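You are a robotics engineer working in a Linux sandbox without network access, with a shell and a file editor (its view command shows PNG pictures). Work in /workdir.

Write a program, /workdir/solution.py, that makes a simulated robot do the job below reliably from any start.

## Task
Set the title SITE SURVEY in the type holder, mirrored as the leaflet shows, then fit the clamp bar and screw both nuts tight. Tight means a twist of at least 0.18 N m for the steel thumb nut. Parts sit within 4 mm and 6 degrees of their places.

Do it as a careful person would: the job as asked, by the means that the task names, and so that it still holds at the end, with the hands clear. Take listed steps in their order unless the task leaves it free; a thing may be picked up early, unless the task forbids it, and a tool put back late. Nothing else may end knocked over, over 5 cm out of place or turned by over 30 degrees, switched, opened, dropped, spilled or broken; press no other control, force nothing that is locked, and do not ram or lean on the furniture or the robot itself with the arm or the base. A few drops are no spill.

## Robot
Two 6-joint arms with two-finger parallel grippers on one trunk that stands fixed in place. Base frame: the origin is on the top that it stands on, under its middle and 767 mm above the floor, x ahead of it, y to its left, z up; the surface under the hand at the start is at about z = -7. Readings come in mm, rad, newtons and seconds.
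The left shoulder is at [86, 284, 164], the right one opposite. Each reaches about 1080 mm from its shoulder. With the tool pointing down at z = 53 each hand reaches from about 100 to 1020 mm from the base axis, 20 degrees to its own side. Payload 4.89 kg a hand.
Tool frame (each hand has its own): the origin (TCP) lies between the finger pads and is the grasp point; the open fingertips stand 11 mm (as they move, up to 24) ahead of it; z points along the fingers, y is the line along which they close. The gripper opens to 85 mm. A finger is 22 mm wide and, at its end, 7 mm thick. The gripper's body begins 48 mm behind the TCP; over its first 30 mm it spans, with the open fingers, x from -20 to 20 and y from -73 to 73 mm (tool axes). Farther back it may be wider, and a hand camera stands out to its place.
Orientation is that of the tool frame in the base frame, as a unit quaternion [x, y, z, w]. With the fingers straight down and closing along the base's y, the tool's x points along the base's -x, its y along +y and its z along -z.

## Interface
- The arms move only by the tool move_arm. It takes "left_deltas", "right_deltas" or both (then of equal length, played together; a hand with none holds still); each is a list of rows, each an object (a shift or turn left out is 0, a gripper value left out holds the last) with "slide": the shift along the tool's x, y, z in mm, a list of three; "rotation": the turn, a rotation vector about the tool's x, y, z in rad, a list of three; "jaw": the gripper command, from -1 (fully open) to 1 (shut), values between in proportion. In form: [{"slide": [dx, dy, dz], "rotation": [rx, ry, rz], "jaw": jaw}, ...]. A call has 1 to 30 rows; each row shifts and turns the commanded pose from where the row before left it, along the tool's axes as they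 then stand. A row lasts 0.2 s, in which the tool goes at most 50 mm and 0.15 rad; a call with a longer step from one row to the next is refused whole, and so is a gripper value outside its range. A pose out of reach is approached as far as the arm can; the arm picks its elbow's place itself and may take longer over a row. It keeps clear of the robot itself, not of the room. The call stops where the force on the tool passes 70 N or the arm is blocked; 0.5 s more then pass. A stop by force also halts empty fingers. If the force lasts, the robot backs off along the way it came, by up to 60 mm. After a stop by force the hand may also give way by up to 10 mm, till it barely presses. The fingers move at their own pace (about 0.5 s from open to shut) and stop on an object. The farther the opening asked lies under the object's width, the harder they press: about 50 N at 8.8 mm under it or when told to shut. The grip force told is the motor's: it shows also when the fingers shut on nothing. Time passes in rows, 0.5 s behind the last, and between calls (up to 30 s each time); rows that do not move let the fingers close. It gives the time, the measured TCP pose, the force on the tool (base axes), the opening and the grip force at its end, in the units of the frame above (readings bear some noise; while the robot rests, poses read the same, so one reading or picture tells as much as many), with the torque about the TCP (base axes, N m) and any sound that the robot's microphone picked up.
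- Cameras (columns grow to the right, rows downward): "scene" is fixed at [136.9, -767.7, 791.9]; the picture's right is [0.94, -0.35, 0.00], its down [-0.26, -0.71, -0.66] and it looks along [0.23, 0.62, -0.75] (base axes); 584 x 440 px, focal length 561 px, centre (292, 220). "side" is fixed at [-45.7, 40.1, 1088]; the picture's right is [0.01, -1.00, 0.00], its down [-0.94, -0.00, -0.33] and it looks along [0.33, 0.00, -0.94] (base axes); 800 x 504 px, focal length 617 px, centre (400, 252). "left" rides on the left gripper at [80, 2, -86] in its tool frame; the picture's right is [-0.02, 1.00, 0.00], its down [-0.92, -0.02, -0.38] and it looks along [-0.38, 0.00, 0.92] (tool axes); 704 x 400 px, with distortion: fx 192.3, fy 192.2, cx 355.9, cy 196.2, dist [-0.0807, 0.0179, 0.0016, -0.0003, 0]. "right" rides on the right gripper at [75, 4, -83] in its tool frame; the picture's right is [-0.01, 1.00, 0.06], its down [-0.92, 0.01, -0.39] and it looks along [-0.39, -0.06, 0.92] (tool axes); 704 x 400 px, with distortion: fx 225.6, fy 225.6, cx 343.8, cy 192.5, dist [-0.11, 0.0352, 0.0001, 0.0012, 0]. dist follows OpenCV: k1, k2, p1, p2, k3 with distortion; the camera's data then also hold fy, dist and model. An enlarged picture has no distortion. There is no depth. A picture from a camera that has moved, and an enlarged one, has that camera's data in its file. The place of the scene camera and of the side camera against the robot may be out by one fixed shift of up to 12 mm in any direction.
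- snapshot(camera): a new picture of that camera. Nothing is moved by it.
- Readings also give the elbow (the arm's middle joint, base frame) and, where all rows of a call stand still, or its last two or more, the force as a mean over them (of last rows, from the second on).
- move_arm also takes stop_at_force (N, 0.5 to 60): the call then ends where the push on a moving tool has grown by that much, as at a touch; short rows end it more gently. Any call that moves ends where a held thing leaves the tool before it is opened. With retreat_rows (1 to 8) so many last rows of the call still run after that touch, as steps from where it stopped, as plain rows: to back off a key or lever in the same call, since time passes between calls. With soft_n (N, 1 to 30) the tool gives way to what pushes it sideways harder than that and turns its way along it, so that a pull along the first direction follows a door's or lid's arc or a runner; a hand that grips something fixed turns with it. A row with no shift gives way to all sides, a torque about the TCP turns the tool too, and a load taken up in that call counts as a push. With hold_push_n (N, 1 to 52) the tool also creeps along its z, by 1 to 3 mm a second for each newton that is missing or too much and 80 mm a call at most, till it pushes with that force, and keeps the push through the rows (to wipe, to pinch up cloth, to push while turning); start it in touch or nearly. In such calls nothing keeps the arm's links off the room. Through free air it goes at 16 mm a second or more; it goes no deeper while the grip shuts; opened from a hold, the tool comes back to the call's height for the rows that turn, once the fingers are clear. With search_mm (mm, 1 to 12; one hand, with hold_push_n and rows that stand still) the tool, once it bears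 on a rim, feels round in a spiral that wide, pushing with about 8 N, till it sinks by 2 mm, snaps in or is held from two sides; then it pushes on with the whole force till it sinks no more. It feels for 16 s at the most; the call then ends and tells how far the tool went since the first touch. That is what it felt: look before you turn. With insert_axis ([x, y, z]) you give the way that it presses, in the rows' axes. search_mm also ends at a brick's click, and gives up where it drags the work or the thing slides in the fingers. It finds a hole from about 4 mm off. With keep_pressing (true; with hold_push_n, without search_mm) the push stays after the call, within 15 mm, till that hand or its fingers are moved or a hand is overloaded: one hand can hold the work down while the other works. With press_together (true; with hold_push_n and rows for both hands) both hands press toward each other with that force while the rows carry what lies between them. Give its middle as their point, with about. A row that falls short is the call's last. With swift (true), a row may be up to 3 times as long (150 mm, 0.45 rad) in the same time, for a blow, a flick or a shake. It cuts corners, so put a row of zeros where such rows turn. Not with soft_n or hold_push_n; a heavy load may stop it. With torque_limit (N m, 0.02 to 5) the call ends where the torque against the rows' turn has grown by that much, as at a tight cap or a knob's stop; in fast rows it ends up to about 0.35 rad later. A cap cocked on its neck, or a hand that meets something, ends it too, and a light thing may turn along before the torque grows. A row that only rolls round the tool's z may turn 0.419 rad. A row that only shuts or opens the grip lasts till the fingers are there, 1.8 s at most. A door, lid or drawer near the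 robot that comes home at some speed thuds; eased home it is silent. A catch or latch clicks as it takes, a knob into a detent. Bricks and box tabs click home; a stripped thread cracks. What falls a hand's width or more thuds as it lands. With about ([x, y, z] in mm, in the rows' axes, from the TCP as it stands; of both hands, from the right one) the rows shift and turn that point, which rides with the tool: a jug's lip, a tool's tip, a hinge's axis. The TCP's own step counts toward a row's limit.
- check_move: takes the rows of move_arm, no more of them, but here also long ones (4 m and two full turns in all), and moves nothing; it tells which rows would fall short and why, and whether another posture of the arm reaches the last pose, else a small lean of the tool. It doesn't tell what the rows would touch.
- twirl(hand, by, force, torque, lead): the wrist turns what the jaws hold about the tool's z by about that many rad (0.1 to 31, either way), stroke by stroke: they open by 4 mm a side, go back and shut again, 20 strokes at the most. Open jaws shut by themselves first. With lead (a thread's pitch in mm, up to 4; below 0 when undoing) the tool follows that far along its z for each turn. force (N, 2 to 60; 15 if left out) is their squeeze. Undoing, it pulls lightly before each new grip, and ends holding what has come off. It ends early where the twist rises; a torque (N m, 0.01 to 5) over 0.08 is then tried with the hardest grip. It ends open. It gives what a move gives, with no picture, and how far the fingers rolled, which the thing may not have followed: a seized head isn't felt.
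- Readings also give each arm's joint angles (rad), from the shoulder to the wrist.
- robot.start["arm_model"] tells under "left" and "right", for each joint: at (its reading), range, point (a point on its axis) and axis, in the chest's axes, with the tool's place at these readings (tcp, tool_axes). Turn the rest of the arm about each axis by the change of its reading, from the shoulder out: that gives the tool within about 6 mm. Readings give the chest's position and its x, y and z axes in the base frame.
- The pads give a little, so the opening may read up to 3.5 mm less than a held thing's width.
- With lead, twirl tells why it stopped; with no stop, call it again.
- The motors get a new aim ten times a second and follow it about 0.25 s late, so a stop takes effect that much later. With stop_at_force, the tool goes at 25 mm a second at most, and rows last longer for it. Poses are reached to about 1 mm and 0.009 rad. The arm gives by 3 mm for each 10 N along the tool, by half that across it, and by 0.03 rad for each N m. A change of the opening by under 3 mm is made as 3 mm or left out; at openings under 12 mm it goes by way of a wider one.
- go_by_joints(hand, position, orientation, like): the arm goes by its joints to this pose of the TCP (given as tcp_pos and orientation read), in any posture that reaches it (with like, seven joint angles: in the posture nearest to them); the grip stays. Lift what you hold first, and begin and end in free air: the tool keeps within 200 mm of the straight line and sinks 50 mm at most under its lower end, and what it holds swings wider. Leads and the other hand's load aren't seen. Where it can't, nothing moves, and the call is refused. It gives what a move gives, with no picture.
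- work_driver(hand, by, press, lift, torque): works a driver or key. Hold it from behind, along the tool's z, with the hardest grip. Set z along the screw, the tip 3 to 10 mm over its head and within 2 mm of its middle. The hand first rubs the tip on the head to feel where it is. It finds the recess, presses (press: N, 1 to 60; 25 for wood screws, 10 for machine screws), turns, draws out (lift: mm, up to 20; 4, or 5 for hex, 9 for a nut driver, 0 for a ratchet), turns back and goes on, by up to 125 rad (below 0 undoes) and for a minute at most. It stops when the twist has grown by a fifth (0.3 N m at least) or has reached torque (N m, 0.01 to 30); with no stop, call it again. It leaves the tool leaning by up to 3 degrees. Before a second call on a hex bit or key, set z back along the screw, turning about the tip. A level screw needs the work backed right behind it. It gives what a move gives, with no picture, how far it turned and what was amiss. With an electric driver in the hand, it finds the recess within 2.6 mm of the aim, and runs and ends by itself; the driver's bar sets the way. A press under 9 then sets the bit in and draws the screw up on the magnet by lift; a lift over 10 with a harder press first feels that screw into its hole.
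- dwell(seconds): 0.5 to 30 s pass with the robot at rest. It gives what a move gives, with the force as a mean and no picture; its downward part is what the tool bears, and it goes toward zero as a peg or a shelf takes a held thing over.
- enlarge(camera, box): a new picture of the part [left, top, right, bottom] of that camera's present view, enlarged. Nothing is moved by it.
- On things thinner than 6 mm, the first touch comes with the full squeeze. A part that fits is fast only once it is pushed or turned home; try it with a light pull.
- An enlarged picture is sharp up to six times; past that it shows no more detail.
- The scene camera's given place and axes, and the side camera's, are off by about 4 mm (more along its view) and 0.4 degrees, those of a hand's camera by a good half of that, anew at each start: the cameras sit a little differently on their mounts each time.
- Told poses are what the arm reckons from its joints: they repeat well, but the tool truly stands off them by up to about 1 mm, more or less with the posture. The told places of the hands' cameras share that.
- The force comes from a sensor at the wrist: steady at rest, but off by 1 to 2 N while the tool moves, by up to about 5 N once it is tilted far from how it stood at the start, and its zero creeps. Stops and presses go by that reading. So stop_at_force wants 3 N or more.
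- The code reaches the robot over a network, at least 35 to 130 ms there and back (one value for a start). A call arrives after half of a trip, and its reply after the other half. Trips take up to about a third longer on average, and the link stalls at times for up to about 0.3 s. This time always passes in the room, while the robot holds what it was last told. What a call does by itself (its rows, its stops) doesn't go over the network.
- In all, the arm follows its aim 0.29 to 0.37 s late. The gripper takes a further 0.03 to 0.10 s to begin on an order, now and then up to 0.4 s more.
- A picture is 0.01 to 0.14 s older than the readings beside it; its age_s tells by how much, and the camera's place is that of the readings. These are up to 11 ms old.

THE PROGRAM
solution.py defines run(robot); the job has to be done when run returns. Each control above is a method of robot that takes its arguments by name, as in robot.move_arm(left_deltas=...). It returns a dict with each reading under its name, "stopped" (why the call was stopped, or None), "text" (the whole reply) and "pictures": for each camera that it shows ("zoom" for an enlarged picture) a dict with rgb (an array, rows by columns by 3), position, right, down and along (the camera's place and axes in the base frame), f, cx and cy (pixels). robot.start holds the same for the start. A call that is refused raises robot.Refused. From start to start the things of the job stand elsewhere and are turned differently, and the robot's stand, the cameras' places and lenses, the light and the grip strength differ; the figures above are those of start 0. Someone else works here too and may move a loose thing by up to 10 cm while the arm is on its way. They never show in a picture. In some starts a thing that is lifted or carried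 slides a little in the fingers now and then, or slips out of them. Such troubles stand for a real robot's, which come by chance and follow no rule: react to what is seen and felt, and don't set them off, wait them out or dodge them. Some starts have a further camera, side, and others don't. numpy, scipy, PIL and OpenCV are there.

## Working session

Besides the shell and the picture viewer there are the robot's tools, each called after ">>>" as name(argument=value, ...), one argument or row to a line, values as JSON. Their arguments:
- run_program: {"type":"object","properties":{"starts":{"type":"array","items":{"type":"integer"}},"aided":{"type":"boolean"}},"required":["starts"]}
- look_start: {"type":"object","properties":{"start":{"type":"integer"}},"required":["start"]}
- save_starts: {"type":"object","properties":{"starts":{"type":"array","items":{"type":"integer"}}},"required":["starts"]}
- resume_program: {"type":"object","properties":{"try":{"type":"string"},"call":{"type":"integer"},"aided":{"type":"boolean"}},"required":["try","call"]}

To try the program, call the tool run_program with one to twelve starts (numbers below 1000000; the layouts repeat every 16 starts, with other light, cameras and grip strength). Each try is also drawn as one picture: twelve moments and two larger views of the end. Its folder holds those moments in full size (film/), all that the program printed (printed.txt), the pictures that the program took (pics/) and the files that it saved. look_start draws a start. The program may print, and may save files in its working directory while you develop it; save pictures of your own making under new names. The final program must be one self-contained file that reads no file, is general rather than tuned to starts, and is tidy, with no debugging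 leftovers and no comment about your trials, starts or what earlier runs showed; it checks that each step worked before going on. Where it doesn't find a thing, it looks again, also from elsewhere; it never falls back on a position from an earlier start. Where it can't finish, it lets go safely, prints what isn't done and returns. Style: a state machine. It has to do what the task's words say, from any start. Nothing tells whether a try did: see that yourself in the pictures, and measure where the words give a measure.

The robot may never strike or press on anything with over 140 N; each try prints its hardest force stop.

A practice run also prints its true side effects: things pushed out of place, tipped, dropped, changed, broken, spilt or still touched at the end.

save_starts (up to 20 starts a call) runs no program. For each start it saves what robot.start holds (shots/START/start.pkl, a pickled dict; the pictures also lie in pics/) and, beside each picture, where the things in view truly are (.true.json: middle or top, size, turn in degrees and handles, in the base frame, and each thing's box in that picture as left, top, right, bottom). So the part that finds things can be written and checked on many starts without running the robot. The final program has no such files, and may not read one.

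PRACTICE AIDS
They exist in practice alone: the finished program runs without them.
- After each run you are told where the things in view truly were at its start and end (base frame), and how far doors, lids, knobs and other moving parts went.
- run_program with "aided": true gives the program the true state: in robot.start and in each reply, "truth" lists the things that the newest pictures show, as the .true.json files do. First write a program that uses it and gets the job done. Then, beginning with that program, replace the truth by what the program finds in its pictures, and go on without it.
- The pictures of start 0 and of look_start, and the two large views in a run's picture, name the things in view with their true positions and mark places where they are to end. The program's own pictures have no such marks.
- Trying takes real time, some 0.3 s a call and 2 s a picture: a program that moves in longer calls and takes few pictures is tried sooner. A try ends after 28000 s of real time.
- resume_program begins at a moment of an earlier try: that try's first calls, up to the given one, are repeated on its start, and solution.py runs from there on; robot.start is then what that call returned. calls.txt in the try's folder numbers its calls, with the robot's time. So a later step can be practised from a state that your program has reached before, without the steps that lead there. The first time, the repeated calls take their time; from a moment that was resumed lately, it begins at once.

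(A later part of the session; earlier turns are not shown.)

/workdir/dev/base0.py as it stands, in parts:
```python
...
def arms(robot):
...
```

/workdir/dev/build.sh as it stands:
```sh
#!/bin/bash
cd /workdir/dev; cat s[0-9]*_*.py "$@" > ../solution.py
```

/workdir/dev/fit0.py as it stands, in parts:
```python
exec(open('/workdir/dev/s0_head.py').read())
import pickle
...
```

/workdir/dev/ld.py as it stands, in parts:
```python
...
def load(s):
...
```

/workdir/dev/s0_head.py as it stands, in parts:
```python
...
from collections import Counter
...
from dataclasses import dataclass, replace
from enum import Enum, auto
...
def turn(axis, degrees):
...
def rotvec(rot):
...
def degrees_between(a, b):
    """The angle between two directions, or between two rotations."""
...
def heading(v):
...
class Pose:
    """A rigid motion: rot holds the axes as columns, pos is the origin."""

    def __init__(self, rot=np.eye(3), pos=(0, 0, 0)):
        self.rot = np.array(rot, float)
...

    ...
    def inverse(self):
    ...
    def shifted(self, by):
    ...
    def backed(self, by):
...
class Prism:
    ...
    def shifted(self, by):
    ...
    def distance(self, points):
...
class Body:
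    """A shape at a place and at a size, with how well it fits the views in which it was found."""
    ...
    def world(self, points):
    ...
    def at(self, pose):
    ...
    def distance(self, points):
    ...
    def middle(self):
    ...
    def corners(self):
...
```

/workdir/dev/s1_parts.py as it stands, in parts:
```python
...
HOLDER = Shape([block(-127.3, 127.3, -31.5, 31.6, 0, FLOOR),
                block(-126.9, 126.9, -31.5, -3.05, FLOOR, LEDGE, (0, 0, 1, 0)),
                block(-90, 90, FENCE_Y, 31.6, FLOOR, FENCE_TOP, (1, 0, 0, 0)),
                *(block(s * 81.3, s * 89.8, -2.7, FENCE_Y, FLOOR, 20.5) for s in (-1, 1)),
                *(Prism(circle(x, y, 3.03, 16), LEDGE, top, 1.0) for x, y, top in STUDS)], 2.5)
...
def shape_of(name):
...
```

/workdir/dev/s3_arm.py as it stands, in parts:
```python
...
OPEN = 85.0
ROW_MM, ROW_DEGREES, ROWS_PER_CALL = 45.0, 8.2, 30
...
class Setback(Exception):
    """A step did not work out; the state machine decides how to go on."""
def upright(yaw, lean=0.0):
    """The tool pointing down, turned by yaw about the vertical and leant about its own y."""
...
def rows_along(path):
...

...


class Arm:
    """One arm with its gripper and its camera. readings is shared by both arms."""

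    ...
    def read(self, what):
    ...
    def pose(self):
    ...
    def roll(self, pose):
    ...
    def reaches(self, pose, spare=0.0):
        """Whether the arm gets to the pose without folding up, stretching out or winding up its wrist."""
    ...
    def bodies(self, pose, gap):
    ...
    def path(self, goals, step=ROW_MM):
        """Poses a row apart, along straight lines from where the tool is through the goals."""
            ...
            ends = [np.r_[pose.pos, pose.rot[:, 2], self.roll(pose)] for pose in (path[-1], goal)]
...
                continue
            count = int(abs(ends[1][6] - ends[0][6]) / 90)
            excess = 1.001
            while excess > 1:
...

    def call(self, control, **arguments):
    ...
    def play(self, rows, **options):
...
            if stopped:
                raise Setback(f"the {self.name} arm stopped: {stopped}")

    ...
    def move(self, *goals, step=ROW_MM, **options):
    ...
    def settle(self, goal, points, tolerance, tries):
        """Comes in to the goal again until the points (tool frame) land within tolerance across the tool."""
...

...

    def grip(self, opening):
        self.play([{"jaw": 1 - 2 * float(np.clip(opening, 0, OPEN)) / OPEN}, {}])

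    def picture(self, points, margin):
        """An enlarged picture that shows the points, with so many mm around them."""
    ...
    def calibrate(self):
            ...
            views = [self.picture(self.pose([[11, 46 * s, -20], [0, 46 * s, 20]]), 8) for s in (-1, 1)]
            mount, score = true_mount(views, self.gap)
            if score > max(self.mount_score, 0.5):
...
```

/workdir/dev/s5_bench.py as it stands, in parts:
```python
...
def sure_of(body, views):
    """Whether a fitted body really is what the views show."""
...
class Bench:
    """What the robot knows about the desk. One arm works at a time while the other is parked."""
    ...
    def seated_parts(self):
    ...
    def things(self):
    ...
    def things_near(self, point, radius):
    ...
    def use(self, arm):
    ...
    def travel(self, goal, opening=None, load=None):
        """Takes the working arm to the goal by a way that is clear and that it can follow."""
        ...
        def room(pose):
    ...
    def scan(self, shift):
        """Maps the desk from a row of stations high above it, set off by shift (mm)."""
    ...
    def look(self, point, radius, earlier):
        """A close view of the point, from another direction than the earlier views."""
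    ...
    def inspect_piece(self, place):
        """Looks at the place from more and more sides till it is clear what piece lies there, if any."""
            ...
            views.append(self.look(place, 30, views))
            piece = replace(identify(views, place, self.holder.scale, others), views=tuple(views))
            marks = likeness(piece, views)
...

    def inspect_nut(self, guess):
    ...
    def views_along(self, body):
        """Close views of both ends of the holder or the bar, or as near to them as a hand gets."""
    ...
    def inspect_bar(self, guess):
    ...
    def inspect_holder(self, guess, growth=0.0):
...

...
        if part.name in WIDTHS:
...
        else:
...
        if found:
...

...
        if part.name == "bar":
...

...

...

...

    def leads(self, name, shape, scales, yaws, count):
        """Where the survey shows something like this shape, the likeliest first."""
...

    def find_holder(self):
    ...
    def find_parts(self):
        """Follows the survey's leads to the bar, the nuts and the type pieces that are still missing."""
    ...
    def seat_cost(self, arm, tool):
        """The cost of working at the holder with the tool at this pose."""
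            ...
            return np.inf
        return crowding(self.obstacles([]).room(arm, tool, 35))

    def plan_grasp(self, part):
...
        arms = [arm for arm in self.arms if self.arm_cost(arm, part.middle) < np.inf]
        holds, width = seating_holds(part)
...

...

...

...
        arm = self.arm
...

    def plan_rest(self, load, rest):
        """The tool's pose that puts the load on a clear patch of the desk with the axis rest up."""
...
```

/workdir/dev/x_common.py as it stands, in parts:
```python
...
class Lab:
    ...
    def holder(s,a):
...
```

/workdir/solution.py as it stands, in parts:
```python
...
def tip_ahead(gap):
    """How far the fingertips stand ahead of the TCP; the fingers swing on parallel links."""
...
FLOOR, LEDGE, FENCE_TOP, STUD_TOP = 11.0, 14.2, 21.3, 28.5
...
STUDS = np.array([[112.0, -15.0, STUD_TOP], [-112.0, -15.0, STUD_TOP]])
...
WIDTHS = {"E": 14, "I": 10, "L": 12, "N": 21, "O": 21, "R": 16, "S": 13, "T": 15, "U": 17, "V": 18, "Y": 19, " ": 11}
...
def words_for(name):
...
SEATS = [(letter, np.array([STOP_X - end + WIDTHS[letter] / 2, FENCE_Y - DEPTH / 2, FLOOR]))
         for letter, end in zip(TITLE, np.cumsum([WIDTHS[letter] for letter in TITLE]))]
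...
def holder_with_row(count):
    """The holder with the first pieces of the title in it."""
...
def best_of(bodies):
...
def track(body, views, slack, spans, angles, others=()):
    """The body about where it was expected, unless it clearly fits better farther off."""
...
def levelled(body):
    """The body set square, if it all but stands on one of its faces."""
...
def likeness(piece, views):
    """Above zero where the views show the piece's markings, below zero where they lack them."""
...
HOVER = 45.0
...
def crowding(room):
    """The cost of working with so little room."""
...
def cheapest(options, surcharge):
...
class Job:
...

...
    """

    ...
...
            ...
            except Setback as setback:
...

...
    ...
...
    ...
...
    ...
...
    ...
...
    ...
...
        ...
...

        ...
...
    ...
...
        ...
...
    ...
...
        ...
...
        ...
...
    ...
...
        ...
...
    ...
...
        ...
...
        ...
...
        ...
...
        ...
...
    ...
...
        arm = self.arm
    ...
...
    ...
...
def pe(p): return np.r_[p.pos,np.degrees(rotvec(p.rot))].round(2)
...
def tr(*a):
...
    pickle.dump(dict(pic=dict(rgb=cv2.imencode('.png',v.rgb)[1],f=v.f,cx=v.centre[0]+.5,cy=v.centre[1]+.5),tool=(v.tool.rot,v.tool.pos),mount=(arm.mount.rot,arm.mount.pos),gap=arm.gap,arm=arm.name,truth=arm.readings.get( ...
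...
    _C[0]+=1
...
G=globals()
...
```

```bash
cd /workdir/dev; cat > s6_job.py <<'EOF'


# ---------------------------------------------------------------- the job

TORQUE, PITCH, STROKE, MOST_STROKES = 0.28, 1.0, 130, 26
MOST_SETBACKS, MOST_SURVEYS, MOST_PICKS = 8, 4, 9


class State(Enum):
    PREPARE = auto()
    SURVEY = auto()
    CHOOSE = auto()
    PICK = auto()
    PUT_DOWN = auto()
    SET_PIECE = auto()
    FIT_BAR = auto()
    START_NUT = auto()
    TIGHTEN = auto()
    VERIFY = auto()
    RECOVER = auto()
    RECHECK = auto()
    REVIEW = auto()
    GIVE_UP = auto()
    LEAVE = auto()
    END = auto()


class Job:
    """The state machine. Each state is a method that returns the next state or raises a Setback.

    part is the part in work as it was last known on the desk; load is the same part in the
    tool's frame while the fingers hold it. tally counts what has been tried for the present seat.
    """

    def __init__(self, robot):
        self.bench = Bench(robot)
        self.part = self.load = self.grasp = None
        self.tally = Counter()
        self.surveys = 0
        self.amiss = []

    def run(self):
        state = State.PREPARE
        while state is not State.END:
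            self.tally[state] += 1
            try:
                state = getattr(self, state.name.lower())()
            except Setback as setback:
                print(f"{state.name}: {setback}.")
                state = self.after_setback(state)
        undone = self.amiss + [name for name, _ in SEATS[self.bench.seated:]]
        print("Not in place: " + ", ".join(map(words_for, undone)) if undone else "The title is set and clamped.")

    def after_setback(self, state):
        self.tally["setbacks"] += 1
        if state is State.LEAVE:
            return State.END
        if state in (State.GIVE_UP, State.REVIEW):
            return State.LEAVE
        if self.tally["setbacks"] > MOST_SETBACKS:
            return State.GIVE_UP
        return State.PREPARE if state is State.PREPARE else State.RECOVER

    @property
    def arm(self):
        return self.bench.arm

    @property
    def seat(self):
        return self.bench.seat(self.bench.seated)

    @property
    def carried(self):
        return self.load.at(self.arm.pose @ self.load.pose)

    def over_seat(self, x, y, z):
        """The tool's pose that holds the load so far from its seat, along the holder's axes."""
        return self.seat.pose @ Pose(pos=(x, y, z)) @ self.load.pose.inverse()

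    def off_seat(self, part):
        return self.seat.pose.inverse()(part.pose.pos)

    def sits(self, part):
        """Whether the part lies in the present seat."""
        off = np.abs(self.off_seat(part))
        angle = min(degrees_between(alike.pose.rot, self.seat.pose.rot) for alike in variants(part))
        if part.name == "nut":
            angle = degrees_between(part.up, Z)
        return np.all(off < (2.6, 1.6, 1.6)) and angle < 4

    def on_stud(self, part):
        off = self.off_seat(part)
        return part.name == "nut" and np.hypot(*off[:2]) < 2 and off[2] < 7 and degrees_between(part.up, Z) < 5

    def release(self):
        """Lets go of the load and backs the hand off."""
        self.part, self.load = levelled(self.carried), None
        self.arm.grip(self.grasp.width + 9)
        self.arm.move(self.arm.pose.backed(HOVER), step=15)

    # -------------------------------- finding the parts

    def prepare(self):
        """Draws both hands back level, under whatever hangs over the desk, and parks them."""
        self.bench.arms.reverse()
        for arm in self.bench.arms:
            arm.move(arm.pose.shifted(X * min(0.0, 400 - arm.pose.pos[0])), arm.park, opening=OPEN)
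        return State.SURVEY

    def survey(self):
        bench = self.bench
        if self.tally[State.SURVEY] > MOST_SURVEYS:
            return State.GIVE_UP
        self.surveys += 1
        bench.scan(shift=(-30, 0, 30)[self.surveys % 3])
        if bench.holder is None:
            bench.find_holder()
        if bench.holder:
            bench.find_parts()
        return State.CHOOSE

    def choose(self):
        bench = self.bench
        if bench.holder and bench.seated == len(SEATS):
            return State.REVIEW
        parts = [part for part in bench.loose if bench.holder and part.name == self.seat.name]
        if not parts:
            return State.SURVEY
        self.part = min(parts, key=lambda part: np.linalg.norm(self.off_seat(part)))
        if self.part.name != "nut" and self.sits(self.part):
            bench.loose.remove(self.part)
            return self.next_seat()
        return State.PICK if self.tally[State.PICK] < MOST_PICKS else State.GIVE_UP

    def next_seat(self):
        self.bench.seated += 1
        self.bench.failed_poses.clear()
        self.tally.clear()
        self.part = None
        return State.CHOOSE

    # -------------------------------- handling

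    def pick(self):
        bench, part = self.bench, self.part
        grasp = self.grasp = bench.plan_grasp(part)
        arm = bench.use(grasp.arm)
        bench.travel(grasp.tool.backed(HOVER), grasp.opening)

        views = bench.pictures_of(grasp.part)
        up = np.abs(grasp.part.up)
        others = [thing for thing in bench.things_near(part.middle, 130) if thing is not part]
        seen = track(grasp.part, views, (*2 * (1 - up), *2 * up), 4 * (1 - up), 3 * up, others)
        if not sure_of(seen, views):
            raise Setback(f"the {words_for(part.name)} is not where it was")

        tool = seen.pose @ grasp.hold
        bench.failed_poses.append(tool)
        arm.move(tool.backed(25))
        arm.move(tool, step=5, stop_at_force=7)
        arm.settle(tool, np.array([tip_ahead(grasp.width) * Z]), 0.5 if grasp.rest is None else 1.5, tries=5)
        arm.grip(grasp.width - 12)
        if not self.has_load():
            raise Setback(f"the fingers did not close on the {words_for(part.name)}")
        bench.loose.remove(part)
        self.load = replace(seen.at(arm.pose.inverse() @ seen.pose), views=())
        if grasp.rest is None and self.on_stud(seen):
            return State.TIGHTEN
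        arm.move(arm.pose.shifted(HOVER * Z), step=15)
        bench.failed_poses.pop()
        if grasp.rest is not None:
            return State.PUT_DOWN
        return {"bar": State.FIT_BAR, "nut": State.START_NUT}.get(part.name, State.SET_PIECE)

    def has_load(self):
        return -3.5 < self.arm.gap - self.grasp.width < 2.0

    def see_load(self, views):
        """Measures how the load sits in the fingers."""
        axes = np.abs(self.load.pose.rot)
        slack = (*(1.6, 1.1, 0.4) @ axes, *(1.0, 2.0, 1.0) @ axes)
        angles = (0, 15, 6 if self.load.name == "bar" else 0) @ axes
        seen = track(self.carried, views, slack, (7, 1, 7) @ axes, angles)
        if not (self.has_load() and sure_of(seen, views)):
            raise Setback(f"the {words_for(seen.name)} does not show in the fingers")
        self.load = seen.at(self.arm.pose.inverse() @ seen.pose)

    def put_down(self):
        """Stands the load on a clear patch of the desk, to take it anew."""
        bench, arm, rest = self.bench, self.arm, self.grasp.rest
        tool = bench.plan_rest(self.load, Z if rest is None else rest)
        bench.travel(tool.shifted(HOVER * Z), load=self.load)
        place = tool @ self.load.pose
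        with suppress(Setback):
            self.see_load(bench.pictures_of(self.carried))
        tool = place @ self.load.pose.inverse()
        bench.failed_poses.append(tool.shifted(HOVER * Z))
        arm.move(tool.shifted(14 * Z), step=5, stop_at_force=7)
        arm.touch(tool.shifted(-4 * Z), force=4)
        bench.failed_poses.pop()
        self.release()
        bench.loose.append(self.part)
        return State.RECHECK if self.tally["setbacks"] else State.CHOOSE

    def set_piece(self):
        """Lowers the piece short of the fence and of its neighbour, then slides it up to both."""
        bench, arm = self.bench, self.arm
        station = self.over_seat(0, 0, HOVER) @ Pose(pos=-40 * X)
        bench.travel(station if arm.reaches(station) else self.over_seat(0, 0, 75), load=self.load)
        bench.track_row([arm.picture(self.seat.middle, 55)], self.carried)
        arm.move(self.over_seat(-3, -1.3, 32))
        self.see_load([arm.picture(self.carried.middle, 22)])
        hand = arm.bodies(self.over_seat(0, 0, 0), self.grasp.width)[0]
        if hand.distance(bench.obstacles().points).min() < 0.2:
            print(f"The {words_for(self.load.name)} sits badly in the fingers and is taken anew.")
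            return State.PUT_DOWN

        above_stop = (FENCE_TOP - FLOOR) * self.load.scale + 2
        arm.move(self.over_seat(-3, -1.3, 28), self.over_seat(-3, -1.3, above_stop + 3),
                 self.over_seat(-0.7, -1.3, above_stop), step=5, stop_at_force=9)
        arm.move(self.over_seat(-0.7, -1.3, 6.5), self.over_seat(-0.7, 0.3, 5.5), self.over_seat(-0.7, 0.3, 1.2),
                 step=2, stop_at_force=9)
        for _ in range(3):
            arm.move(self.over_seat(0.6, 0, 0.6))
            if self.off_seat(self.carried)[0] > 0.1:
                break
        if self.off_seat(self.carried)[2] > 2.2:
            raise Setback(f"the {words_for(self.load.name)} does not go down into the channel")
        self.release()
        return State.VERIFY

    def fit_bar(self):
        bench, arm = self.bench, self.arm
        bench.travel(self.over_seat(0, 0, 42), load=self.load)
        views = [arm.picture(np.vstack([body.world([[60 * end, 0, 0], [128 * end, 25, 0], [128 * end, -25, 0]])
                                        for body in (self.carried, bench.holder)]), 8) for end in (-1, 1)]
        self.see_load(views)
        bench.track_holder(views, self.carried)
        above = self.over_seat(0, 0, (STUD_TOP - LEDGE) * self.load.scale + 2.5)
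        arm.move(above, step=5, stop_at_force=9)
        arm.settle(above, self.load.world(STUDS * (1, 0, 0)), 0.4, tries=12)
        if arm.touch(self.over_seat(0, 0, -0.5), force=9) and self.off_seat(self.carried)[2] > 2.5:
            arm.play([{}] * 3, hold_push_n=8, search_mm=3)
        if self.off_seat(self.carried)[2] > 2.5:
            raise Setback("the clamp bar does not go over the studs")
        self.release()
        return State.VERIFY

    def start_nut(self):
        bench, arm = self.bench, self.arm
        rot = bench.plan_strokes(self.seat.pose(self.grasp.hold.pos), STROKE)

        def above_stud(height):
            top = bench.holder.world(np.r_[SEATS[bench.seated][1][:2], STUD_TOP])
            return Pose(rot, top + height * Z - rot @ self.load.pose.pos)

        bench.travel(above_stud(28), load=self.load)
        views = [arm.picture([self.carried.middle, self.seat.middle], 35)]
        self.see_load(views)
        if np.hypot(*self.load.pose.pos[:2]) > 1.1 or degrees_between(self.load.up, -Z) > 3:
            print("The thumb nut sits badly in the fingers and is taken anew.")
            return State.PUT_DOWN
        bench.track_holder(views, self.carried)
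        arm.move(above_stud(2.5), step=5, stop_at_force=9)
        arm.settle(above_stud(2.5), self.load.pose.pos[None], 0.4, tries=6)
        if not arm.touch(above_stud(-4), force=3.5):
            raise Setback("the thumb nut does not meet the stud")
        return State.TIGHTEN

    def tighten(self):
        """Runs the nut down stroke by stroke, till the wrist feels the torque."""
        bench, arm, start = self.bench, self.arm, self.arm.pose
        self.part, self.load = self.carried, None
        lowest = start.pos[2] - self.off_seat(self.part)[2]
        start = Pose(bench.plan_strokes(start.pos, STROKE), np.r_[self.seat.pose.pos[:2], start.pos[2]])
        for _ in range(MOST_STROKES):
            if degrees_between(arm.pose.rot, start.rot) > 20:
                arm.grip(self.grasp.width + 8)
                arm.move(start)
            reply = arm.call("twirl", hand=arm.name, by=float(np.radians(STROKE)), lead=PITCH, torque=TORQUE)
            start.pos[2] = max(lowest, start.pos[2] - PITCH * STROKE / 360)
            if reply["stopped"]:
                break
        arm.move(arm.pose.backed(HOVER), step=15)
        if "torque" not in (reply["stopped"] or ""):
            raise Setback(f"the thumb nut did not come tight ({reply['stopped']})")
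        return State.VERIFY

    def verify(self):
        """Checks by sight that the part sits in its seat."""
        bench, seat = self.bench, self.seat
        self.part = seat
        views = bench.pictures_of(seat)
        seen = track(seat, views, (2, 2, 0.3, 0.5, 0.5, 1), (4, 4, 0), (0, 0, 4), bench.things_near(seat.middle, 130))
        if not (sure_of(seen, views) and self.sits(seen)):
            raise Setback(f"the {words_for(seat.name)} does not show in its seat")
        return self.next_seat()

    # -------------------------------- setbacks, and the end

    def recover(self):
        """Frees the hand; a part that it still holds is put down."""
        arm = self.arm
        if self.load and not self.has_load():
            fallen = self.carried
            self.part, self.load = fallen.at(fallen.pose.shifted(Z * (self.bench.desk - fallen.pose.pos[2]))), None
        if self.load:
            rise = self.bench.desk + HOVER + 10 - self.carried.corners[:, 2].min()
            arm.move(arm.pose.shifted(max(rise, 5) * Z), step=15)
            return State.PUT_DOWN
        if self.grasp and arm.gap < OPEN - 5:
            arm.grip(max(arm.gap + 4, self.grasp.opening))
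        if arm.pose.pos[2] < self.bench.desk + 75:
            arm.move(arm.pose.backed(HOVER), step=15)
        return State.RECHECK

    def recheck(self):
        """Looks anew at the part in work and at the holder; what is not found is left to a survey."""
        bench, part = self.bench, self.part
        if part and bench.holder:
            bench.reinspect(part)
        self.part = None
        if bench.holder:
            bench.inspect_holder(bench.holder)
        return State.CHOOSE

    def review(self):
        """Looks the finished work over once more."""
        bench = self.bench
        views = bench.views_along(bench.holder) + [bench.look(bench.holder.middle, 55, [])]
        bench.track_holder(views)
        parts = bench.seated_parts()
        for part in parts:
            others = [bench.holder, *(other for other in parts if other is not part)]
            nearest = sorted(views, key=lambda view: np.linalg.norm(view.tool.pos - part.middle))[:3]
            seen = best_of([track(part, [view], (2, 1, 0.3, 1, 1, 1), (3, 3, 0), (0, 0, 0), others) for view in nearest])
            if seen.score < 0.45:
                self.amiss.append(part.name)
        return State.LEAVE

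    def give_up(self):
        if self.load and self.has_load():
            self.put_down()
        return State.LEAVE

    def leave(self):
        if self.load and self.has_load():
            drop = self.carried.corners[:, 2].min() - self.bench.desk
            self.arm.touch(self.arm.pose.shifted(-(drop + 3) * Z), force=4)
            self.release()
        self.bench.travel(self.arm.park, OPEN)
        return State.END


def run(robot):
    Job(robot).run()
EOF
cat > ed.py <<'EOF'
def sub(f,a,b):
    s=open(f).read();assert s.count(a)==1,(f,a,s.count(a));open(f,'w').write(s.replace(a,b))
def between(f,a,b,new):
    s=open(f).read();i=s.index(a);j=s.index(b,i+1) if b else len(s);open(f,'w').write(s[:i]+new+s[j:])
EOF
python - <<'EOF'
from ed import *
between('s3_arm.py','    def nudge(','    def grip(','''    def touch(self, goal, force):
        """Creeps toward the goal till something pushes back with this force; returns whether it did."""
        rows = rows_along(self.path([goal], 1.2))
        return any(self.call("move_arm", stop_at_force=force, **{f"{self.name}_deltas": part})["stopped"]
                   for part in calls_of(rows))

''')
sub('s3_arm.py','''        for first in range(0, len(rows), ROWS_PER_CALL):
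            options[f"{self.name}_deltas"] = rows[first:first + ROWS_PER_CALL]
            stopped = self.call("move_arm", **options)["stopped"]
''','''        for part in calls_of(rows):
            stopped = self.call("move_arm", **{f"{self.name}_deltas": part}, **options)["stopped"]
''')
sub('s3_arm.py','''class Arm:''','''def calls_of(rows):
    return [rows[first:first + ROWS_PER_CALL] for first in range(0, len(rows), ROWS_PER_CALL)]


class Arm:''')
sub('s3_arm.py','''            count = int(abs(ends[1][6] - ends[0][6]) / 90)
''','''            if len(path) > 1 and np.allclose(*ends):
                continue
            count = int(abs(ends[1][6] - ends[0][6]) / 90)
''')
f='s5_bench.py'
sub(f,'''    def leads(self''','''    def reinspect(self, part):
        """Replaces what is known of a loose part by what its place shows now."""
        self.loose = [other for other in self.loose if other is not part]
        if part.name in WIDTHS:
            found = self.inspect_piece(part.middle)
        else:
            found = self.inspect_bar(part) if part.name == "bar" else self.inspect_nut(part)
        if found:
            self.loose.append(found)

    def pictures_of(self, part):
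        """Views of the part from where the hand is."""
        if part.name == "bar":
            return [self.arm.picture(part.world([[0, 0, 10], [125 * end, 0, 4]]), 16) for end in (-1, 1)]
        return [self.arm.picture(part.middle, 24)]

    def track_holder(self, views, *loads):
        """Follows the holder, which is light enough to slide a little."""
        self.follow_holder(self.holder, views, [*self.seated_parts(), *loads])

    def track_row(self, views, load):
        """Follows the holder together with the pieces in it, which tell where the row ends."""
        self.follow_holder(replace(self.holder, shape=holder_with_row(self.seated)), views, [load])

    def follow_holder(self, body, views, others):
        seen = track(body, views, (2, 2, 0.1, 0, 0, 0.7), (6, 6, 0), (0, 0, 4), others)
        if not sure_of(seen, views):
            raise Setback("the holder is not where it was")
        self.holder = self.holder.at(seen.pose)

    def leads(self''')
sub(f,'''        """The best way to take the part, which is not among the loose ones any more."""
        obstacles, seat, options = self.obstacles(), self.seat(self.seated), []
''','''        """The best way to take the part to the next seat."""
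        obstacles = self.obstacles([thing for thing in self.things() if thing is not part])
        seat, options = self.seat(self.seated), []
''')
sub(f,"crowding(self.obstacles(self.loose).room(arm, tool, 35) + 2)","crowding(self.obstacles([]).room(arm, tool, 35))")
sub(f,'''    def plan_rest(self''','''    def plan_strokes(self, pos, stroke):
        """The upright turn of the tool at pos from which it has the most room for strokes of so many degrees."""
        arm = self.arm
        costs = {yaw: self.seat_cost(arm, Pose(upright(yaw), pos)) for yaw in range(0, 360, 10)}
        options = [(degrees_between(upright(yaw), arm.pose.rot) / 400, yaw) for yaw in costs]
        yaw = cheapest(options, lambda yaw: max(costs[(yaw - by) % 360] for by in range(-20, stroke + 30, 10)))
        if yaw is None:
            raise Setback("there is no room to turn the hand")
        return upright(yaw)

    def plan_rest(self''')
sub('s0_head.py',"from dataclasses","from contextlib import suppress\nfrom dataclasses")
EOF
cat > x_log.py <<'EOF'


# ---- dev logging
import pickle,time,os
np.set_printoptions(precision=2,suppress=True,linewidth=200)
def pe(p): return np.r_[p.pos,np.degrees(rotvec(p.rot))].round(2)
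_F=open('trace.txt','w');_J=[];_N=[0];os.makedirs('v',exist_ok=True)
def tr(*a):
    t=_J[0].arm.readings['time'] if _J else 0
    print('%6.1f'%t,*[('%.2f'%x if isinstance(x,float) else x) for x in a],file=_F,flush=True)
def ids(views): return [v.n for v in views]
def desc(b): return None if b is None else f"{b.name!r} at {b.middle.round(1)} yaw {heading(b.pose.rot[:,0]):.1f} up {b.up.round(2)} sc {b.scale:.3f} score {b.score:.2f}"
def wrapf(owner,name,after):
    f=owner[name] if isinstance(owner,dict) else getattr(owner,name)
    def g(*a,**k):
        r=f(*a,**k);after(r,*a,**k);return r
    if isinstance(owner,dict): owner[name]=g
    else: setattr(owner,name,g)
def _pic(v,arm,*a):
    v.n=_N[0];_N[0]+=1
    pickle.dump(dict(pic=dict(rgb=cv2.imencode('.png',v.rgb)[1],f=v.f,cx=v.centre[0]+.5,cy=v.centre[1]+.5),tool=(v.tool.rot,v.tool.pos),mount=(arm.mount.rot,arm.mount.pos),gap=arm.gap,arm=arm.name,truth=arm.readings.get('truth')),open(f'v/{v.n}.pkl','wb'))
wrapf(Arm,'picture',_pic)
_C=[0]
def _call(r,arm,control,**k):
    _C[0]+=1
    extra=[l for l in r['text'].split('\n') if not l.startswith(('left_','right_','chest','time','left j','right j','every row','truth'))]
    if extra and control!='enlarge': tr('  call',_C[0],control,' | '.join(extra)[:230])
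wrapf(Arm,'call',_call)
def _follow(r,arm,path,opening=None,**k): tr('    mv',arm.name[0],len(path)-1,arm.pose.pos.round(1),'err',pe(path[-1].inverse()@arm.pose),'F',arm.force,*(['off',_J[0].off_seat(_J[0].carried)] if _J[0].load and _J[0].bench.holder else []))
wrapf(Arm,'follow',_follow)
wrapf(Arm,'touch',lambda r,arm,goal,force:tr('  touch',r,arm.pose.pos-goal.pos,arm.force))
wrapf(Arm,'grip',lambda r,arm,o:tr('    grip',float(o),arm.gap))
_K=[0]
def pack(b): return (b.name,len(b.shape.prisms),b.pose.rot,b.pose.pos,b.scale,b.score)
def keep(kind,r,body,views,args,others):
    _K[0]+=1;pickle.dump((kind,pack(r),body and pack(body),ids(views),args,[pack(o) for o in others]),open(f'v/fit{_K[0]}.pkl','wb'));return f'#{_K[0]}'
G=globals()
wrapf(G,'true_mount',lambda r,*a:tr('  cal',float(r[1])))
wrapf(G,'identify',lambda r,V,m,s,o:tr('  identify',keep('identify',r,None,V,(m,s),o),ids(V),desc(r),float(likeness(r,V))))
wrapf(G,'locate',lambda r,b,V,sp,an,others=(),growth=0:tr('   locate',keep('locate',r,b,V,(sp,an),others),ids(V),desc(r),pe(b.pose.inverse()@r.pose)))
wrapf(G,'track',lambda r,b,V,sl,sp,an,others=():tr('  track',keep('track',r,b,V,(sl,sp,an),others),ids(V),repr(r.name),float(r.score),pe(b.pose.inverse()@r.pose),*([float(likeness(r,V))] if r.name in WIDTHS else [])))
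wrapf(Bench,'leads',lambda r,*a:tr('  leads',a[1],[(*b.middle.round().astype(int).tolist(),round(float(b.scale),2),round(float(b.score),2)) for b in r[:4]]))
wrapf(Bench,'plan_grasp',lambda g,b,p:tr('  grasp',desc(p),g.arm.name,'rest',g.rest,'lean',round(degrees_between(g.tool.rot[:,2],-Z)),'roll',round(g.arm.roll(g.tool)),'play',round(g.opening-g.width),'room',float(b.obstacles([t for t in b.things() if t is not p]).room(g.arm,g.tool,g.opening)),'rough',float(roughness(g))))
def _state(name):
    f=getattr(Job,name)
    def g(self):
        tr(name.upper(),self.bench.seated,'call',_C[0],'cpu',round(time.process_time()));return f(self)
    setattr(Job,name,g)
for _s in State:
    if _s is not State.END: _state(_s.name.lower())
wrapf(Job,'__init__',lambda r,j,robot:_J.append(j))
import builtins
def print(*a,**k):
    builtins.print(*a,**k)
    if 'file' not in k: tr('!!',*a)
EOF
./build.sh x_log.py; cd ..; python -m pyflakes solution.py 2>&1 | head; cd /tmp && python /workdir/solution.py
```

```text
python3.13: No module named pyflakes
```

```bash
cd /workdir/dev; cat > t17.py <<'EOF'
from lib import *
import sys,time,os;os.chdir('..');sys.path.insert(0,'.')
from tr import things
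class R: Refused=Exception
for s in eval(sys.argv[1]):
    r=R();r.start=pickle.load(open(f'shots/{s}/start.pkl','rb'));T=things(s);b=Bench(r)
    h=[t for t in T if 'holder' in t['name']][0];sc=h['size'][0]/256;b.desk=h['foot_top_z'][0]
    b.holder=Body('holder',HOLDER,Pose(turn(Z,h['yaw']),[*h['centre'][:2],b.desk]),sc)
    for t in T:
        n=t['name'];k=n[-1].upper() if 'letter' in n else ' ' if 'space' in n else 'bar' if 'bar' in n else 'nut' if 'nut' in n else None
        if k is None: continue
        Rr=turn(Z,t.get('yaw',0))@turn(X if k=='bar' else Y,t.get('tilt',0) if k!='bar' or t['tilt']>10 else 0)
        p=Body(k,shape_of(k),Pose(Rr),sc);p.pose.pos=np.r_[t['centre'][:2]-p.middle[:2],max(b.desk,t['foot_top_z'][0])-p.corners[:,2].min()];b.loose.append(p)
    out=[];t0=time.time()
    for i,(k,_) in enumerate(SEATS):
        b.seated=i;P=[p for p in b.loose if p.name==k]
        if not P: continue
        p=P[0]
        try:
            g=b.plan_grasp(p);room=b.obstacles([t for t in b.things() if t is not p]).room(g.arm,g.tool,g.opening)
            if g.rest is not None or room<6: out.append(f"{k}{'' if p.up[2]>.9 else '(lying)'}:{'seat' if g.rest is None else 'shift' if g.rest[2] else 'SHIFT2'} l{degrees_between(g.tool.rot[:,2],-Z):.0f} r{room:.0f}")
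            if k=='nut': b.arm=g.arm;b.plan_strokes(b.seat(i).pose.pos+28*Z,130)
        except Setback as e: out.append(f'{k}:FAIL {p.middle.round()} {e}')
        b.loose.remove(p)
    print(s,' '.join(out),'%.0fs'%(time.time()-t0))
EOF
python t17.py 'range(16)' > /tmp/a.txt 2>&1 & python t17.py '[18,21,22,26,29,31,38,42,45,47,61,62,63,77]' 2>&1 | tail -20; wait; tail -20 /tmp/a.txt
```

```text
18 S:shift l4 r25 U(lying):shift l45 r9 R:shift l12 r25 1s
21 S:shift l16 r21 T:shift l0 r12 Y:shift l28 r16 1s
22 S:shift l20 r25 bar:shift l20 r20 1s
26 T(lying):shift l33 r8 R(lying):shift l45 r24 Y:shift l4 r25 1s
29 S:shift l16 r25 T(lying):shift l45 r25  :shift l4 r25 V:seat l0 r3 E(lying):shift l45 r18 2s
31 S:shift l0 r25 I:seat l0 r3 E:shift l19 r9 S:shift l8 r5 U:shift l0 r25 bar:shift l10 r25 nut:shift l4 r25 2s
38 S:shift l20 r25 E:shift l0 r9 bar:shift l20 r20 1s
42 T(lying):shift l45 r25 R(lying):shift l45 r24 Y:shift l4 r25 1s
45 S:shift l16 r25 T:shift l24 r25  :shift l4 r25 V:seat l0 r3 E(lying):shift l45 r25 2s
47 S:shift l0 r25 I:seat l0 r4 S:shift l8 r5 U:shift l0 r25 bar:shift l10 r25 nut:shift l4 r25 1s
61 S:shift l16 r25 T:shift l26 r25  :shift l4 r25 V:seat l0 r3 E(lying):shift l45 r25 2s
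62 T:shift l0 r25  :shift l12 r14 U:shift l24 r19 E:shift l16 r25 1s
63 S:shift l0 r25 I:seat l0 r3 E:shift l24 r9 S:shift l8 r5 U:shift l0 r25 bar:shift l10 r25 nut:shift l4 r25 2s
77 S:shift l16 r25 T(lying):shift l45 r25  :shift l4 r25 V:seat l0 r3 E(lying):shift l45 r25 2s
0 S:shift l8 r22 I:shift l4 r25 E:shift l32 r14 S:shift l0 r12 V:shift l16 r25 nut:shift l20 r25 1s
1 U:shift l16 r19 R:shift l32 r5 Y:shift l4 r25 nut:shift l8 r25 1s
2 S:shift l4 r25 I:shift l0 r13 U(lying):shift l33 r14 R:shift l12 r25 1s
3 S:seat l0 r5 U:shift l24 r25 1s
4 S:shift l12 r14 S:shift l8 r20 U:shift l24 r20 R:shift l32 r15 V:shift l4 r25 Y:shift l4 r25 nut:shift l8 r25 1s
5 S:shift l16 r21 T:shift l0 r12 Y:shift l28 r16 1s
6 S:shift l20 r25 E:shift l0 r9 bar:shift l20 r20 1s
7 E:shift l20 r25  :seat l0 r5 S:shift l12 r25 1s
8 U:shift l20 r9 R:shift l16 r25 Y:shift l4 r25 1s
9 S:shift l16 r8 T:shift l16 r16 E:shift l12 r17  :shift l8 r17 S:shift l12 r24 R:shift l20 r3 E:shift l8 r25 Y:shift l20 r25 1s
10 T(lying):shift l37 r20 Y:shift l4 r25 1s
11 S:shift l4 r25 Y:shift l16 r25 bar:shift l8 r25 1s
12 S:shift l0 r12 V:shift l12 r25 bar:shift l20 r25 1s
13 S:shift l16 r25 T:shift l24 r25  :shift l4 r25 V:seat l0 r3 E(lying):shift l45 r25 2s
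14  :shift l12 r14 U:shift l24 r20 R(lying):shift l45 r6 E:shift l16 r25 1s
15 S:shift l0 r25 I:seat l0 r4 E(lying):shift l29 r9 S:shift l8 r5 U:shift l0 r25 bar:shift l10 r25 nut:shift l4 r25 2s
```

>>> run_program(
  starts=[3],
  aided=true,
)

```text
start 3: the program ran to its end; ended at 1221 s after 749 calls; force stops 0; side effects: none; picture: runs/016_start3/film.png
truly, at the start (base frame, mm): type holder middle [349.0, 26.0, 6.0], turned 1.0 degrees; brass letter s middle [485.0, 224.0, 3.0], turned -124.0 degrees; brass letter i middle [410.0, -230.0, 9.0], turned -141.0 degrees; brass letter t middle [495.0, 161.0, 3.0], turned 178.0 degrees; brass letter e middle [290.0, -248.0, 9.0], turned 103.0 degrees; brass space middle [333.0, 370.0, 8.0], turned 88.0 degrees; brass letter s middle [383.0, 163.0, 9.0], turned -109.0 degrees; brass letter u middle [181.0, 287.0, 3.0], turned 12.0 degrees; brass letter r middle [330.0, -178.0, 3.0], turned -90.0 degrees; brass letter v middle [353.0, -376.0, 9.0], turned 106.0 degrees; brass letter e middle [384.0, -177.0, 3.0], turned -177.0 degrees; brass letter y middle [362.0, -288.0, 9.0], turned -31.0 degrees; clamp bar middle [292.0, 218.0, 12.0], turned 80.0 degrees; steel thumb nut middle [413.0, 297.0, 3.0], turned 122.0 degrees; steel thumb nut middle [344.0, 159.0, 3.0], turned 102.0 degrees; type leaflet middle [653.0, -54.0, 124.0], turned -81.0 degrees
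truly, at the end (base frame, mm): type holder middle [350.0, 27.0, 6.0], turned 0.0 degrees; brass letter s middle [361.0, 35.0, 14.0], turned 0.0 degrees; brass letter i middle [411.0, 35.0, 14.0], turned -180.0 degrees; brass letter t middle [399.0, 35.0, 14.0], turned 0.0 degrees; brass letter e middle [298.0, 34.0, 14.0], turned 0.0 degrees; brass space middle [373.0, 35.0, 13.0], turned -180.0 degrees; brass letter s middle [422.0, 35.0, 14.0], turned 0.0 degrees; brass letter u middle [346.0, 35.0, 14.0], turned 0.0 degrees; brass letter r middle [330.0, 35.0, 14.0], turned 0.0 degrees; brass letter v middle [314.0, 35.0, 14.0], turned 0.0 degrees; brass letter e middle [385.0, 35.0, 14.0], turned 0.0 degrees; brass letter y middle [282.0, 34.0, 14.0], turned 0.0 degrees; clamp bar middle [350.0, 12.0, 15.0], turned 0.0 degrees; steel thumb nut middle [241.0, 12.0, 19.0], turned 20.0 degrees; steel thumb nut middle [458.0, 13.0, 19.0], turned 88.0 degrees; punch lever middle [262.0, 704.0, 104.0], turned to -0.0 degrees (shut 0.0, open 25.0)
truly, parts that move: punch lever turns from 0 (shut) to 25 (open) degrees: -0 at the start, -0 to -0 on the way, -0 at the end
PICK: the left arm fell short of its goal.
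The thumb nut sits badly in the fingers and is taken anew.
The thumb nut sits badly in the fingers and is taken anew.
The thumb nut sits badly in the fingers and is taken anew.
The thumb nut sits badly in the fingers and is taken anew.
START_NUT: the thumb nut does not meet the stud.
The title is set and clamped.
```

View /workdir/runs/016_start3/film.png

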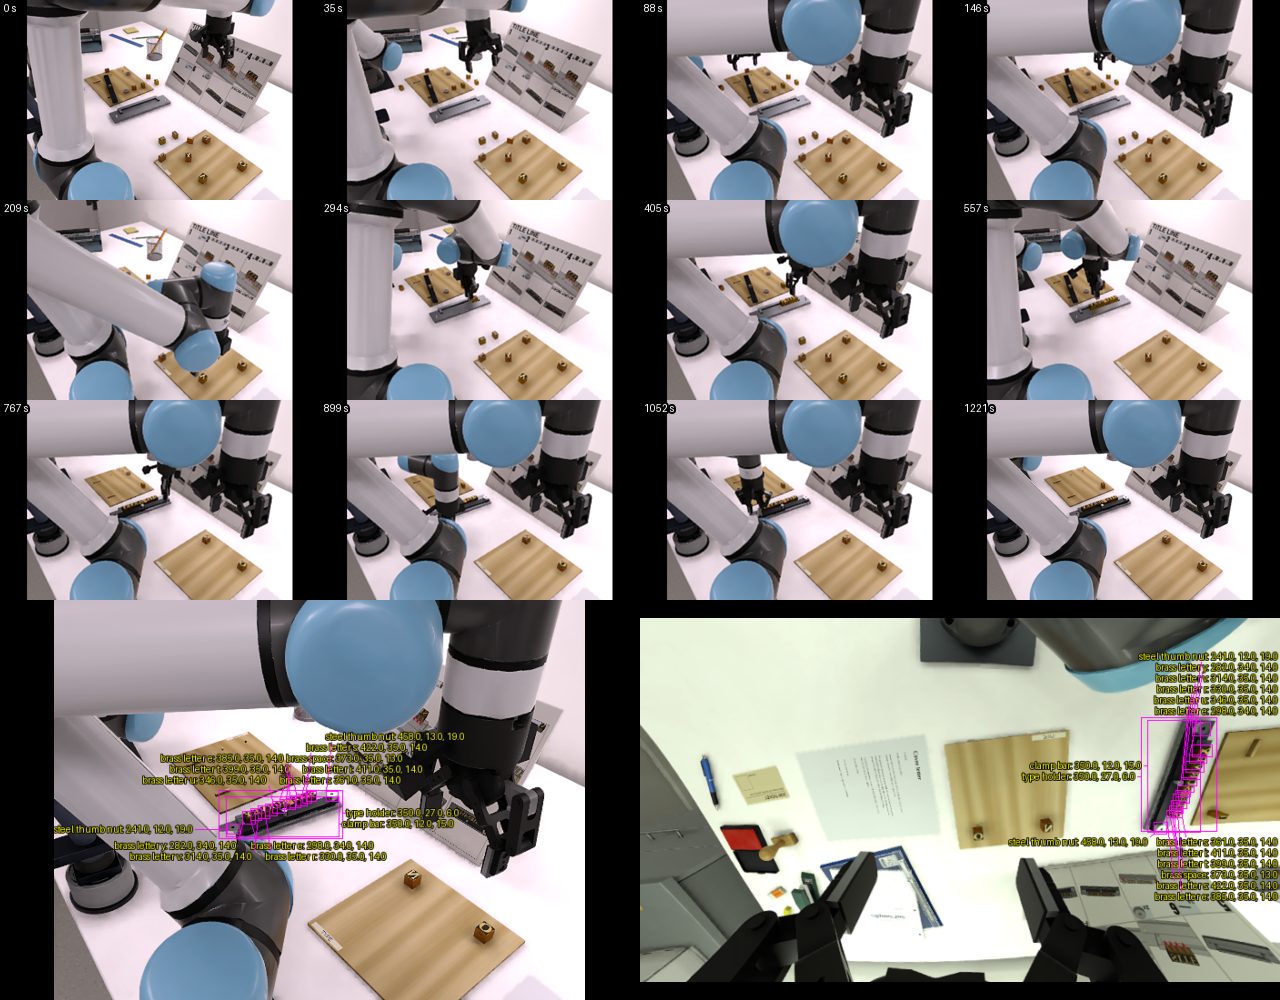

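```bash
cd /workdir; cd runs/016_start3; grep -v "    mv" trace.txt | sed -n 1,52p | cut -c1-190
```

```text
   0.0 PREPARE 0 call 0 cpu 0
   6.0 SURVEY 0 call 2 cpu 0
   9.3   cal 0.98
  26.9   cal 1.00
  37.5   leads holder [(349, 26, 10, 0.96, 0.75), (348, 26, 15, 0.94, 0.75), (348, 26, 4, 0.98, 0.73), (348, 27, 21, 0.92, 0.73)]
  67.6    locate #1 [32, 33, 34, 35] 'holder' at [348.2  26.1   6. ] yaw 0.6 up [ 0. -0.  1.] sc 0.966 score 0.56 [-0.76  0.57 -3.76 -0.   -0.   -0.23]
  67.6   leads bar [(292, 215, 11, 0.97, 0.8), (295, 228, 14, 0.97, 0.6), (290, 202, 15, 0.97, 0.59), (286, 183, 14, 0.97, 0.53)]
  88.4    locate #2 [36, 37, 38, 39] 'bar' at [292.5 216.5  13.7] yaw 79.7 up [-0.05 -0.03  1.  ] sc 0.966 score 0.58 [ 1.68 -0.73  3.17 -1.8   2.76  0.85]
  88.4   leads nut [(414, 294, 4, 0.97, 0.68), (344, 158, 5, 0.97, 0.64), (426, 156, -2, 0.97, 0.48), (333, -178, 7, 0.97, 0.41)]
 112.7    locate #3 [40, 41] 'nut' at [413.8 295.6   4.3] yaw -0.0 up [ 0.01 -0.02  1.  ] sc 0.966 score 0.79 [-0.12  1.56  0.76 -0.87 -0.45 -0.01]
 117.8    locate #4 [42, 43] 'nut' at [344.  158.3   4.1] yaw -0.0 up [0.01 0.   1.  ] sc 0.966 score 0.89 [ 0.08  0.77 -0.96  0.16 -0.57 -0.01]
 123.4   identify #5 [44, 45] ' ' at [334.2 369.    8.4] yaw -92.2 up [0. 0. 1.] sc 0.966 score 0.88 0.00
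 128.1   identify #6 [44, 45, 46] ' ' at [334.  368.9   8.3] yaw -92.3 up [0. 0. 1.] sc 0.966 score 0.86 0.00
 139.9   identify #7 [47, 48] 'U' at [181.7 285.9   2.8] yaw 11.8 up [ 0. -0.  1.] sc 0.966 score 0.89 0.38
 146.2   identify #8 [49, 50] 'S' at [485.9 222.5   3.9] yaw -124.0 up [-0.  0.  1.] sc 0.966 score 0.87 0.44
 153.2   identify #9 [51, 52] 'T' at [495.5 159.9   4.4] yaw 178.2 up [-0.  0.  1.] sc 0.966 score 0.83 0.34
 158.7   identify #10 [53, 54] 'S' at [382.8 161.6   9.2] yaw -108.4 up [0. 0. 1.] sc 0.966 score 0.90 0.46
 164.5   identify #11 [55, 56] 'L' at [425.3 157.3  10.4] yaw -176.1 up [ 0. -0.  1.] sc 0.973 score 0.93 0.40
 175.3   identify #12 [57, 58] 'E' at [ 383.3 -177.5    3.4] yaw -176.6 up [0. 0. 1.] sc 0.966 score 0.78 0.37
 180.5   identify #13 [59, 60] 'R' at [ 329.7 -178.5    3.4] yaw -89.5 up [-0.  0.  1.] sc 0.966 score 0.85 0.38
 186.0   identify #14 [61, 62] 'I' at [ 409.8 -229.9    9.4] yaw 38.5 up [ 0. -0.  1.] sc 0.966 score 0.98 0.46
 191.8   identify #15 [63, 64] 'E' at [ 289.9 -248.1    9.6] yaw 102.9 up [-0.  0.  1.] sc 0.966 score 0.86 0.34
 197.8   identify #16 [65, 66] 'N' at [ 460.5 -252.8    8.1] yaw -80.3 up [-0. -0.  1.] sc 0.962 score 0.73 0.43
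 203.5   identify #17 [67, 68] 'Y' at [ 361.5 -288.2    9.3] yaw -31.2 up [-0. -0.  1.] sc 0.966 score 0.97 0.44
 208.8   identify #18 [69, 70] 'V' at [ 352.7 -375.4    9. ] yaw 105.7 up [ 0. -0.  1.] sc 0.966 score 0.90 0.44
 214.4   identify #19 [71, 72] 'O' at [ 484.3 -397.7    8.5] yaw 99.6 up [-0. -0.  1.] sc 0.963 score 0.74 0.41
 214.4 CHOOSE 0 call 192 cpu 60
 214.4 PICK 0 call 192 cpu 60
 214.4   grasp 'S' at [382.8 161.6   9.2] yaw -108.4 up [0. 0. 1.] sc 0.966 score 0.90 right rest None lean 0 roll -158 play 6 room 5.87 rough 0.00
 219.0   track #20 [73] 'S' 0.92 [-1.3  -0.75 -0.   -0.   -0.   -0.08] 0.34
 225.4     grip 8.29 20.50
 227.0 SET_PIECE 0 call 201 cpu 60
 230.7    locate #21 [74] 'holder' at [349.   26.3   6. ] yaw 0.7 up [ 0. -0.  1.] sc 0.966 score 0.61 [0.76 0.1  0.   0.   0.   0.09]
 230.7   track #22 [74] 'holder' 0.61 [ 0.76  0.1  -0.01  0.    0.    0.08]
 232.0   track #23 [75] 'S' 0.95 [ 0.39 -0.18 -0.08  0.08 -0.52  0.07] 0.09
 240.6     grip 29.29 29.10
 242.2 VERIFY 0 call 213 cpu 60
 242.2   track #24 [76] 'S' 0.93 [ 0.79  1.17 -0.02 -0.08 -0.03  0.23] 0.32
 242.2 CHOOSE 1 call 214 cpu 60
 242.2 PICK 1 call 214 cpu 60
 242.2   grasp 'I' at [ 409.8 -229.9    9.4] yaw 38.5 up [ 0. -0.  1.] sc 0.966 score 0.98 right rest None lean 0 roll -150 play 14 room 14.84 rough 0.00
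 247.2   track #25 [77] 'I' 0.92 [ 0.06  0.09 -0.    0.    0.    0.29] 0.35
 251.4     grip 8.29 20.50
 252.9 SET_PIECE 1 call 221 cpu 61
 262.8    locate #26 [78] 'holder' at [349.   27.5   8.1] yaw 0.9 up [ 0. -0.  1.] sc 0.966 score 0.70 [-0.01  1.2   0.    0.    0.    0.22]
 262.8   track #27 [78] 'holder' 0.70 [-0.01  1.2  -0.02  0.    0.    0.22]
 264.1   track #28 [79] 'I' 1.00 [ 0.15  0.56 -0.13 -0.03  0.79  0.1 ] 0.24
 271.6     grip 29.29 29.10
 273.1 VERIFY 1 call 233 cpu 61
 273.1   track #29 [80] 'I' 0.98 [ 0.33 -0.13 -0.   -0.02 -0.03 -0.05] 0.38
 273.1 CHOOSE 2 call 234 cpu 61
 273.1 PICK 2 call 234 cpu 61
```

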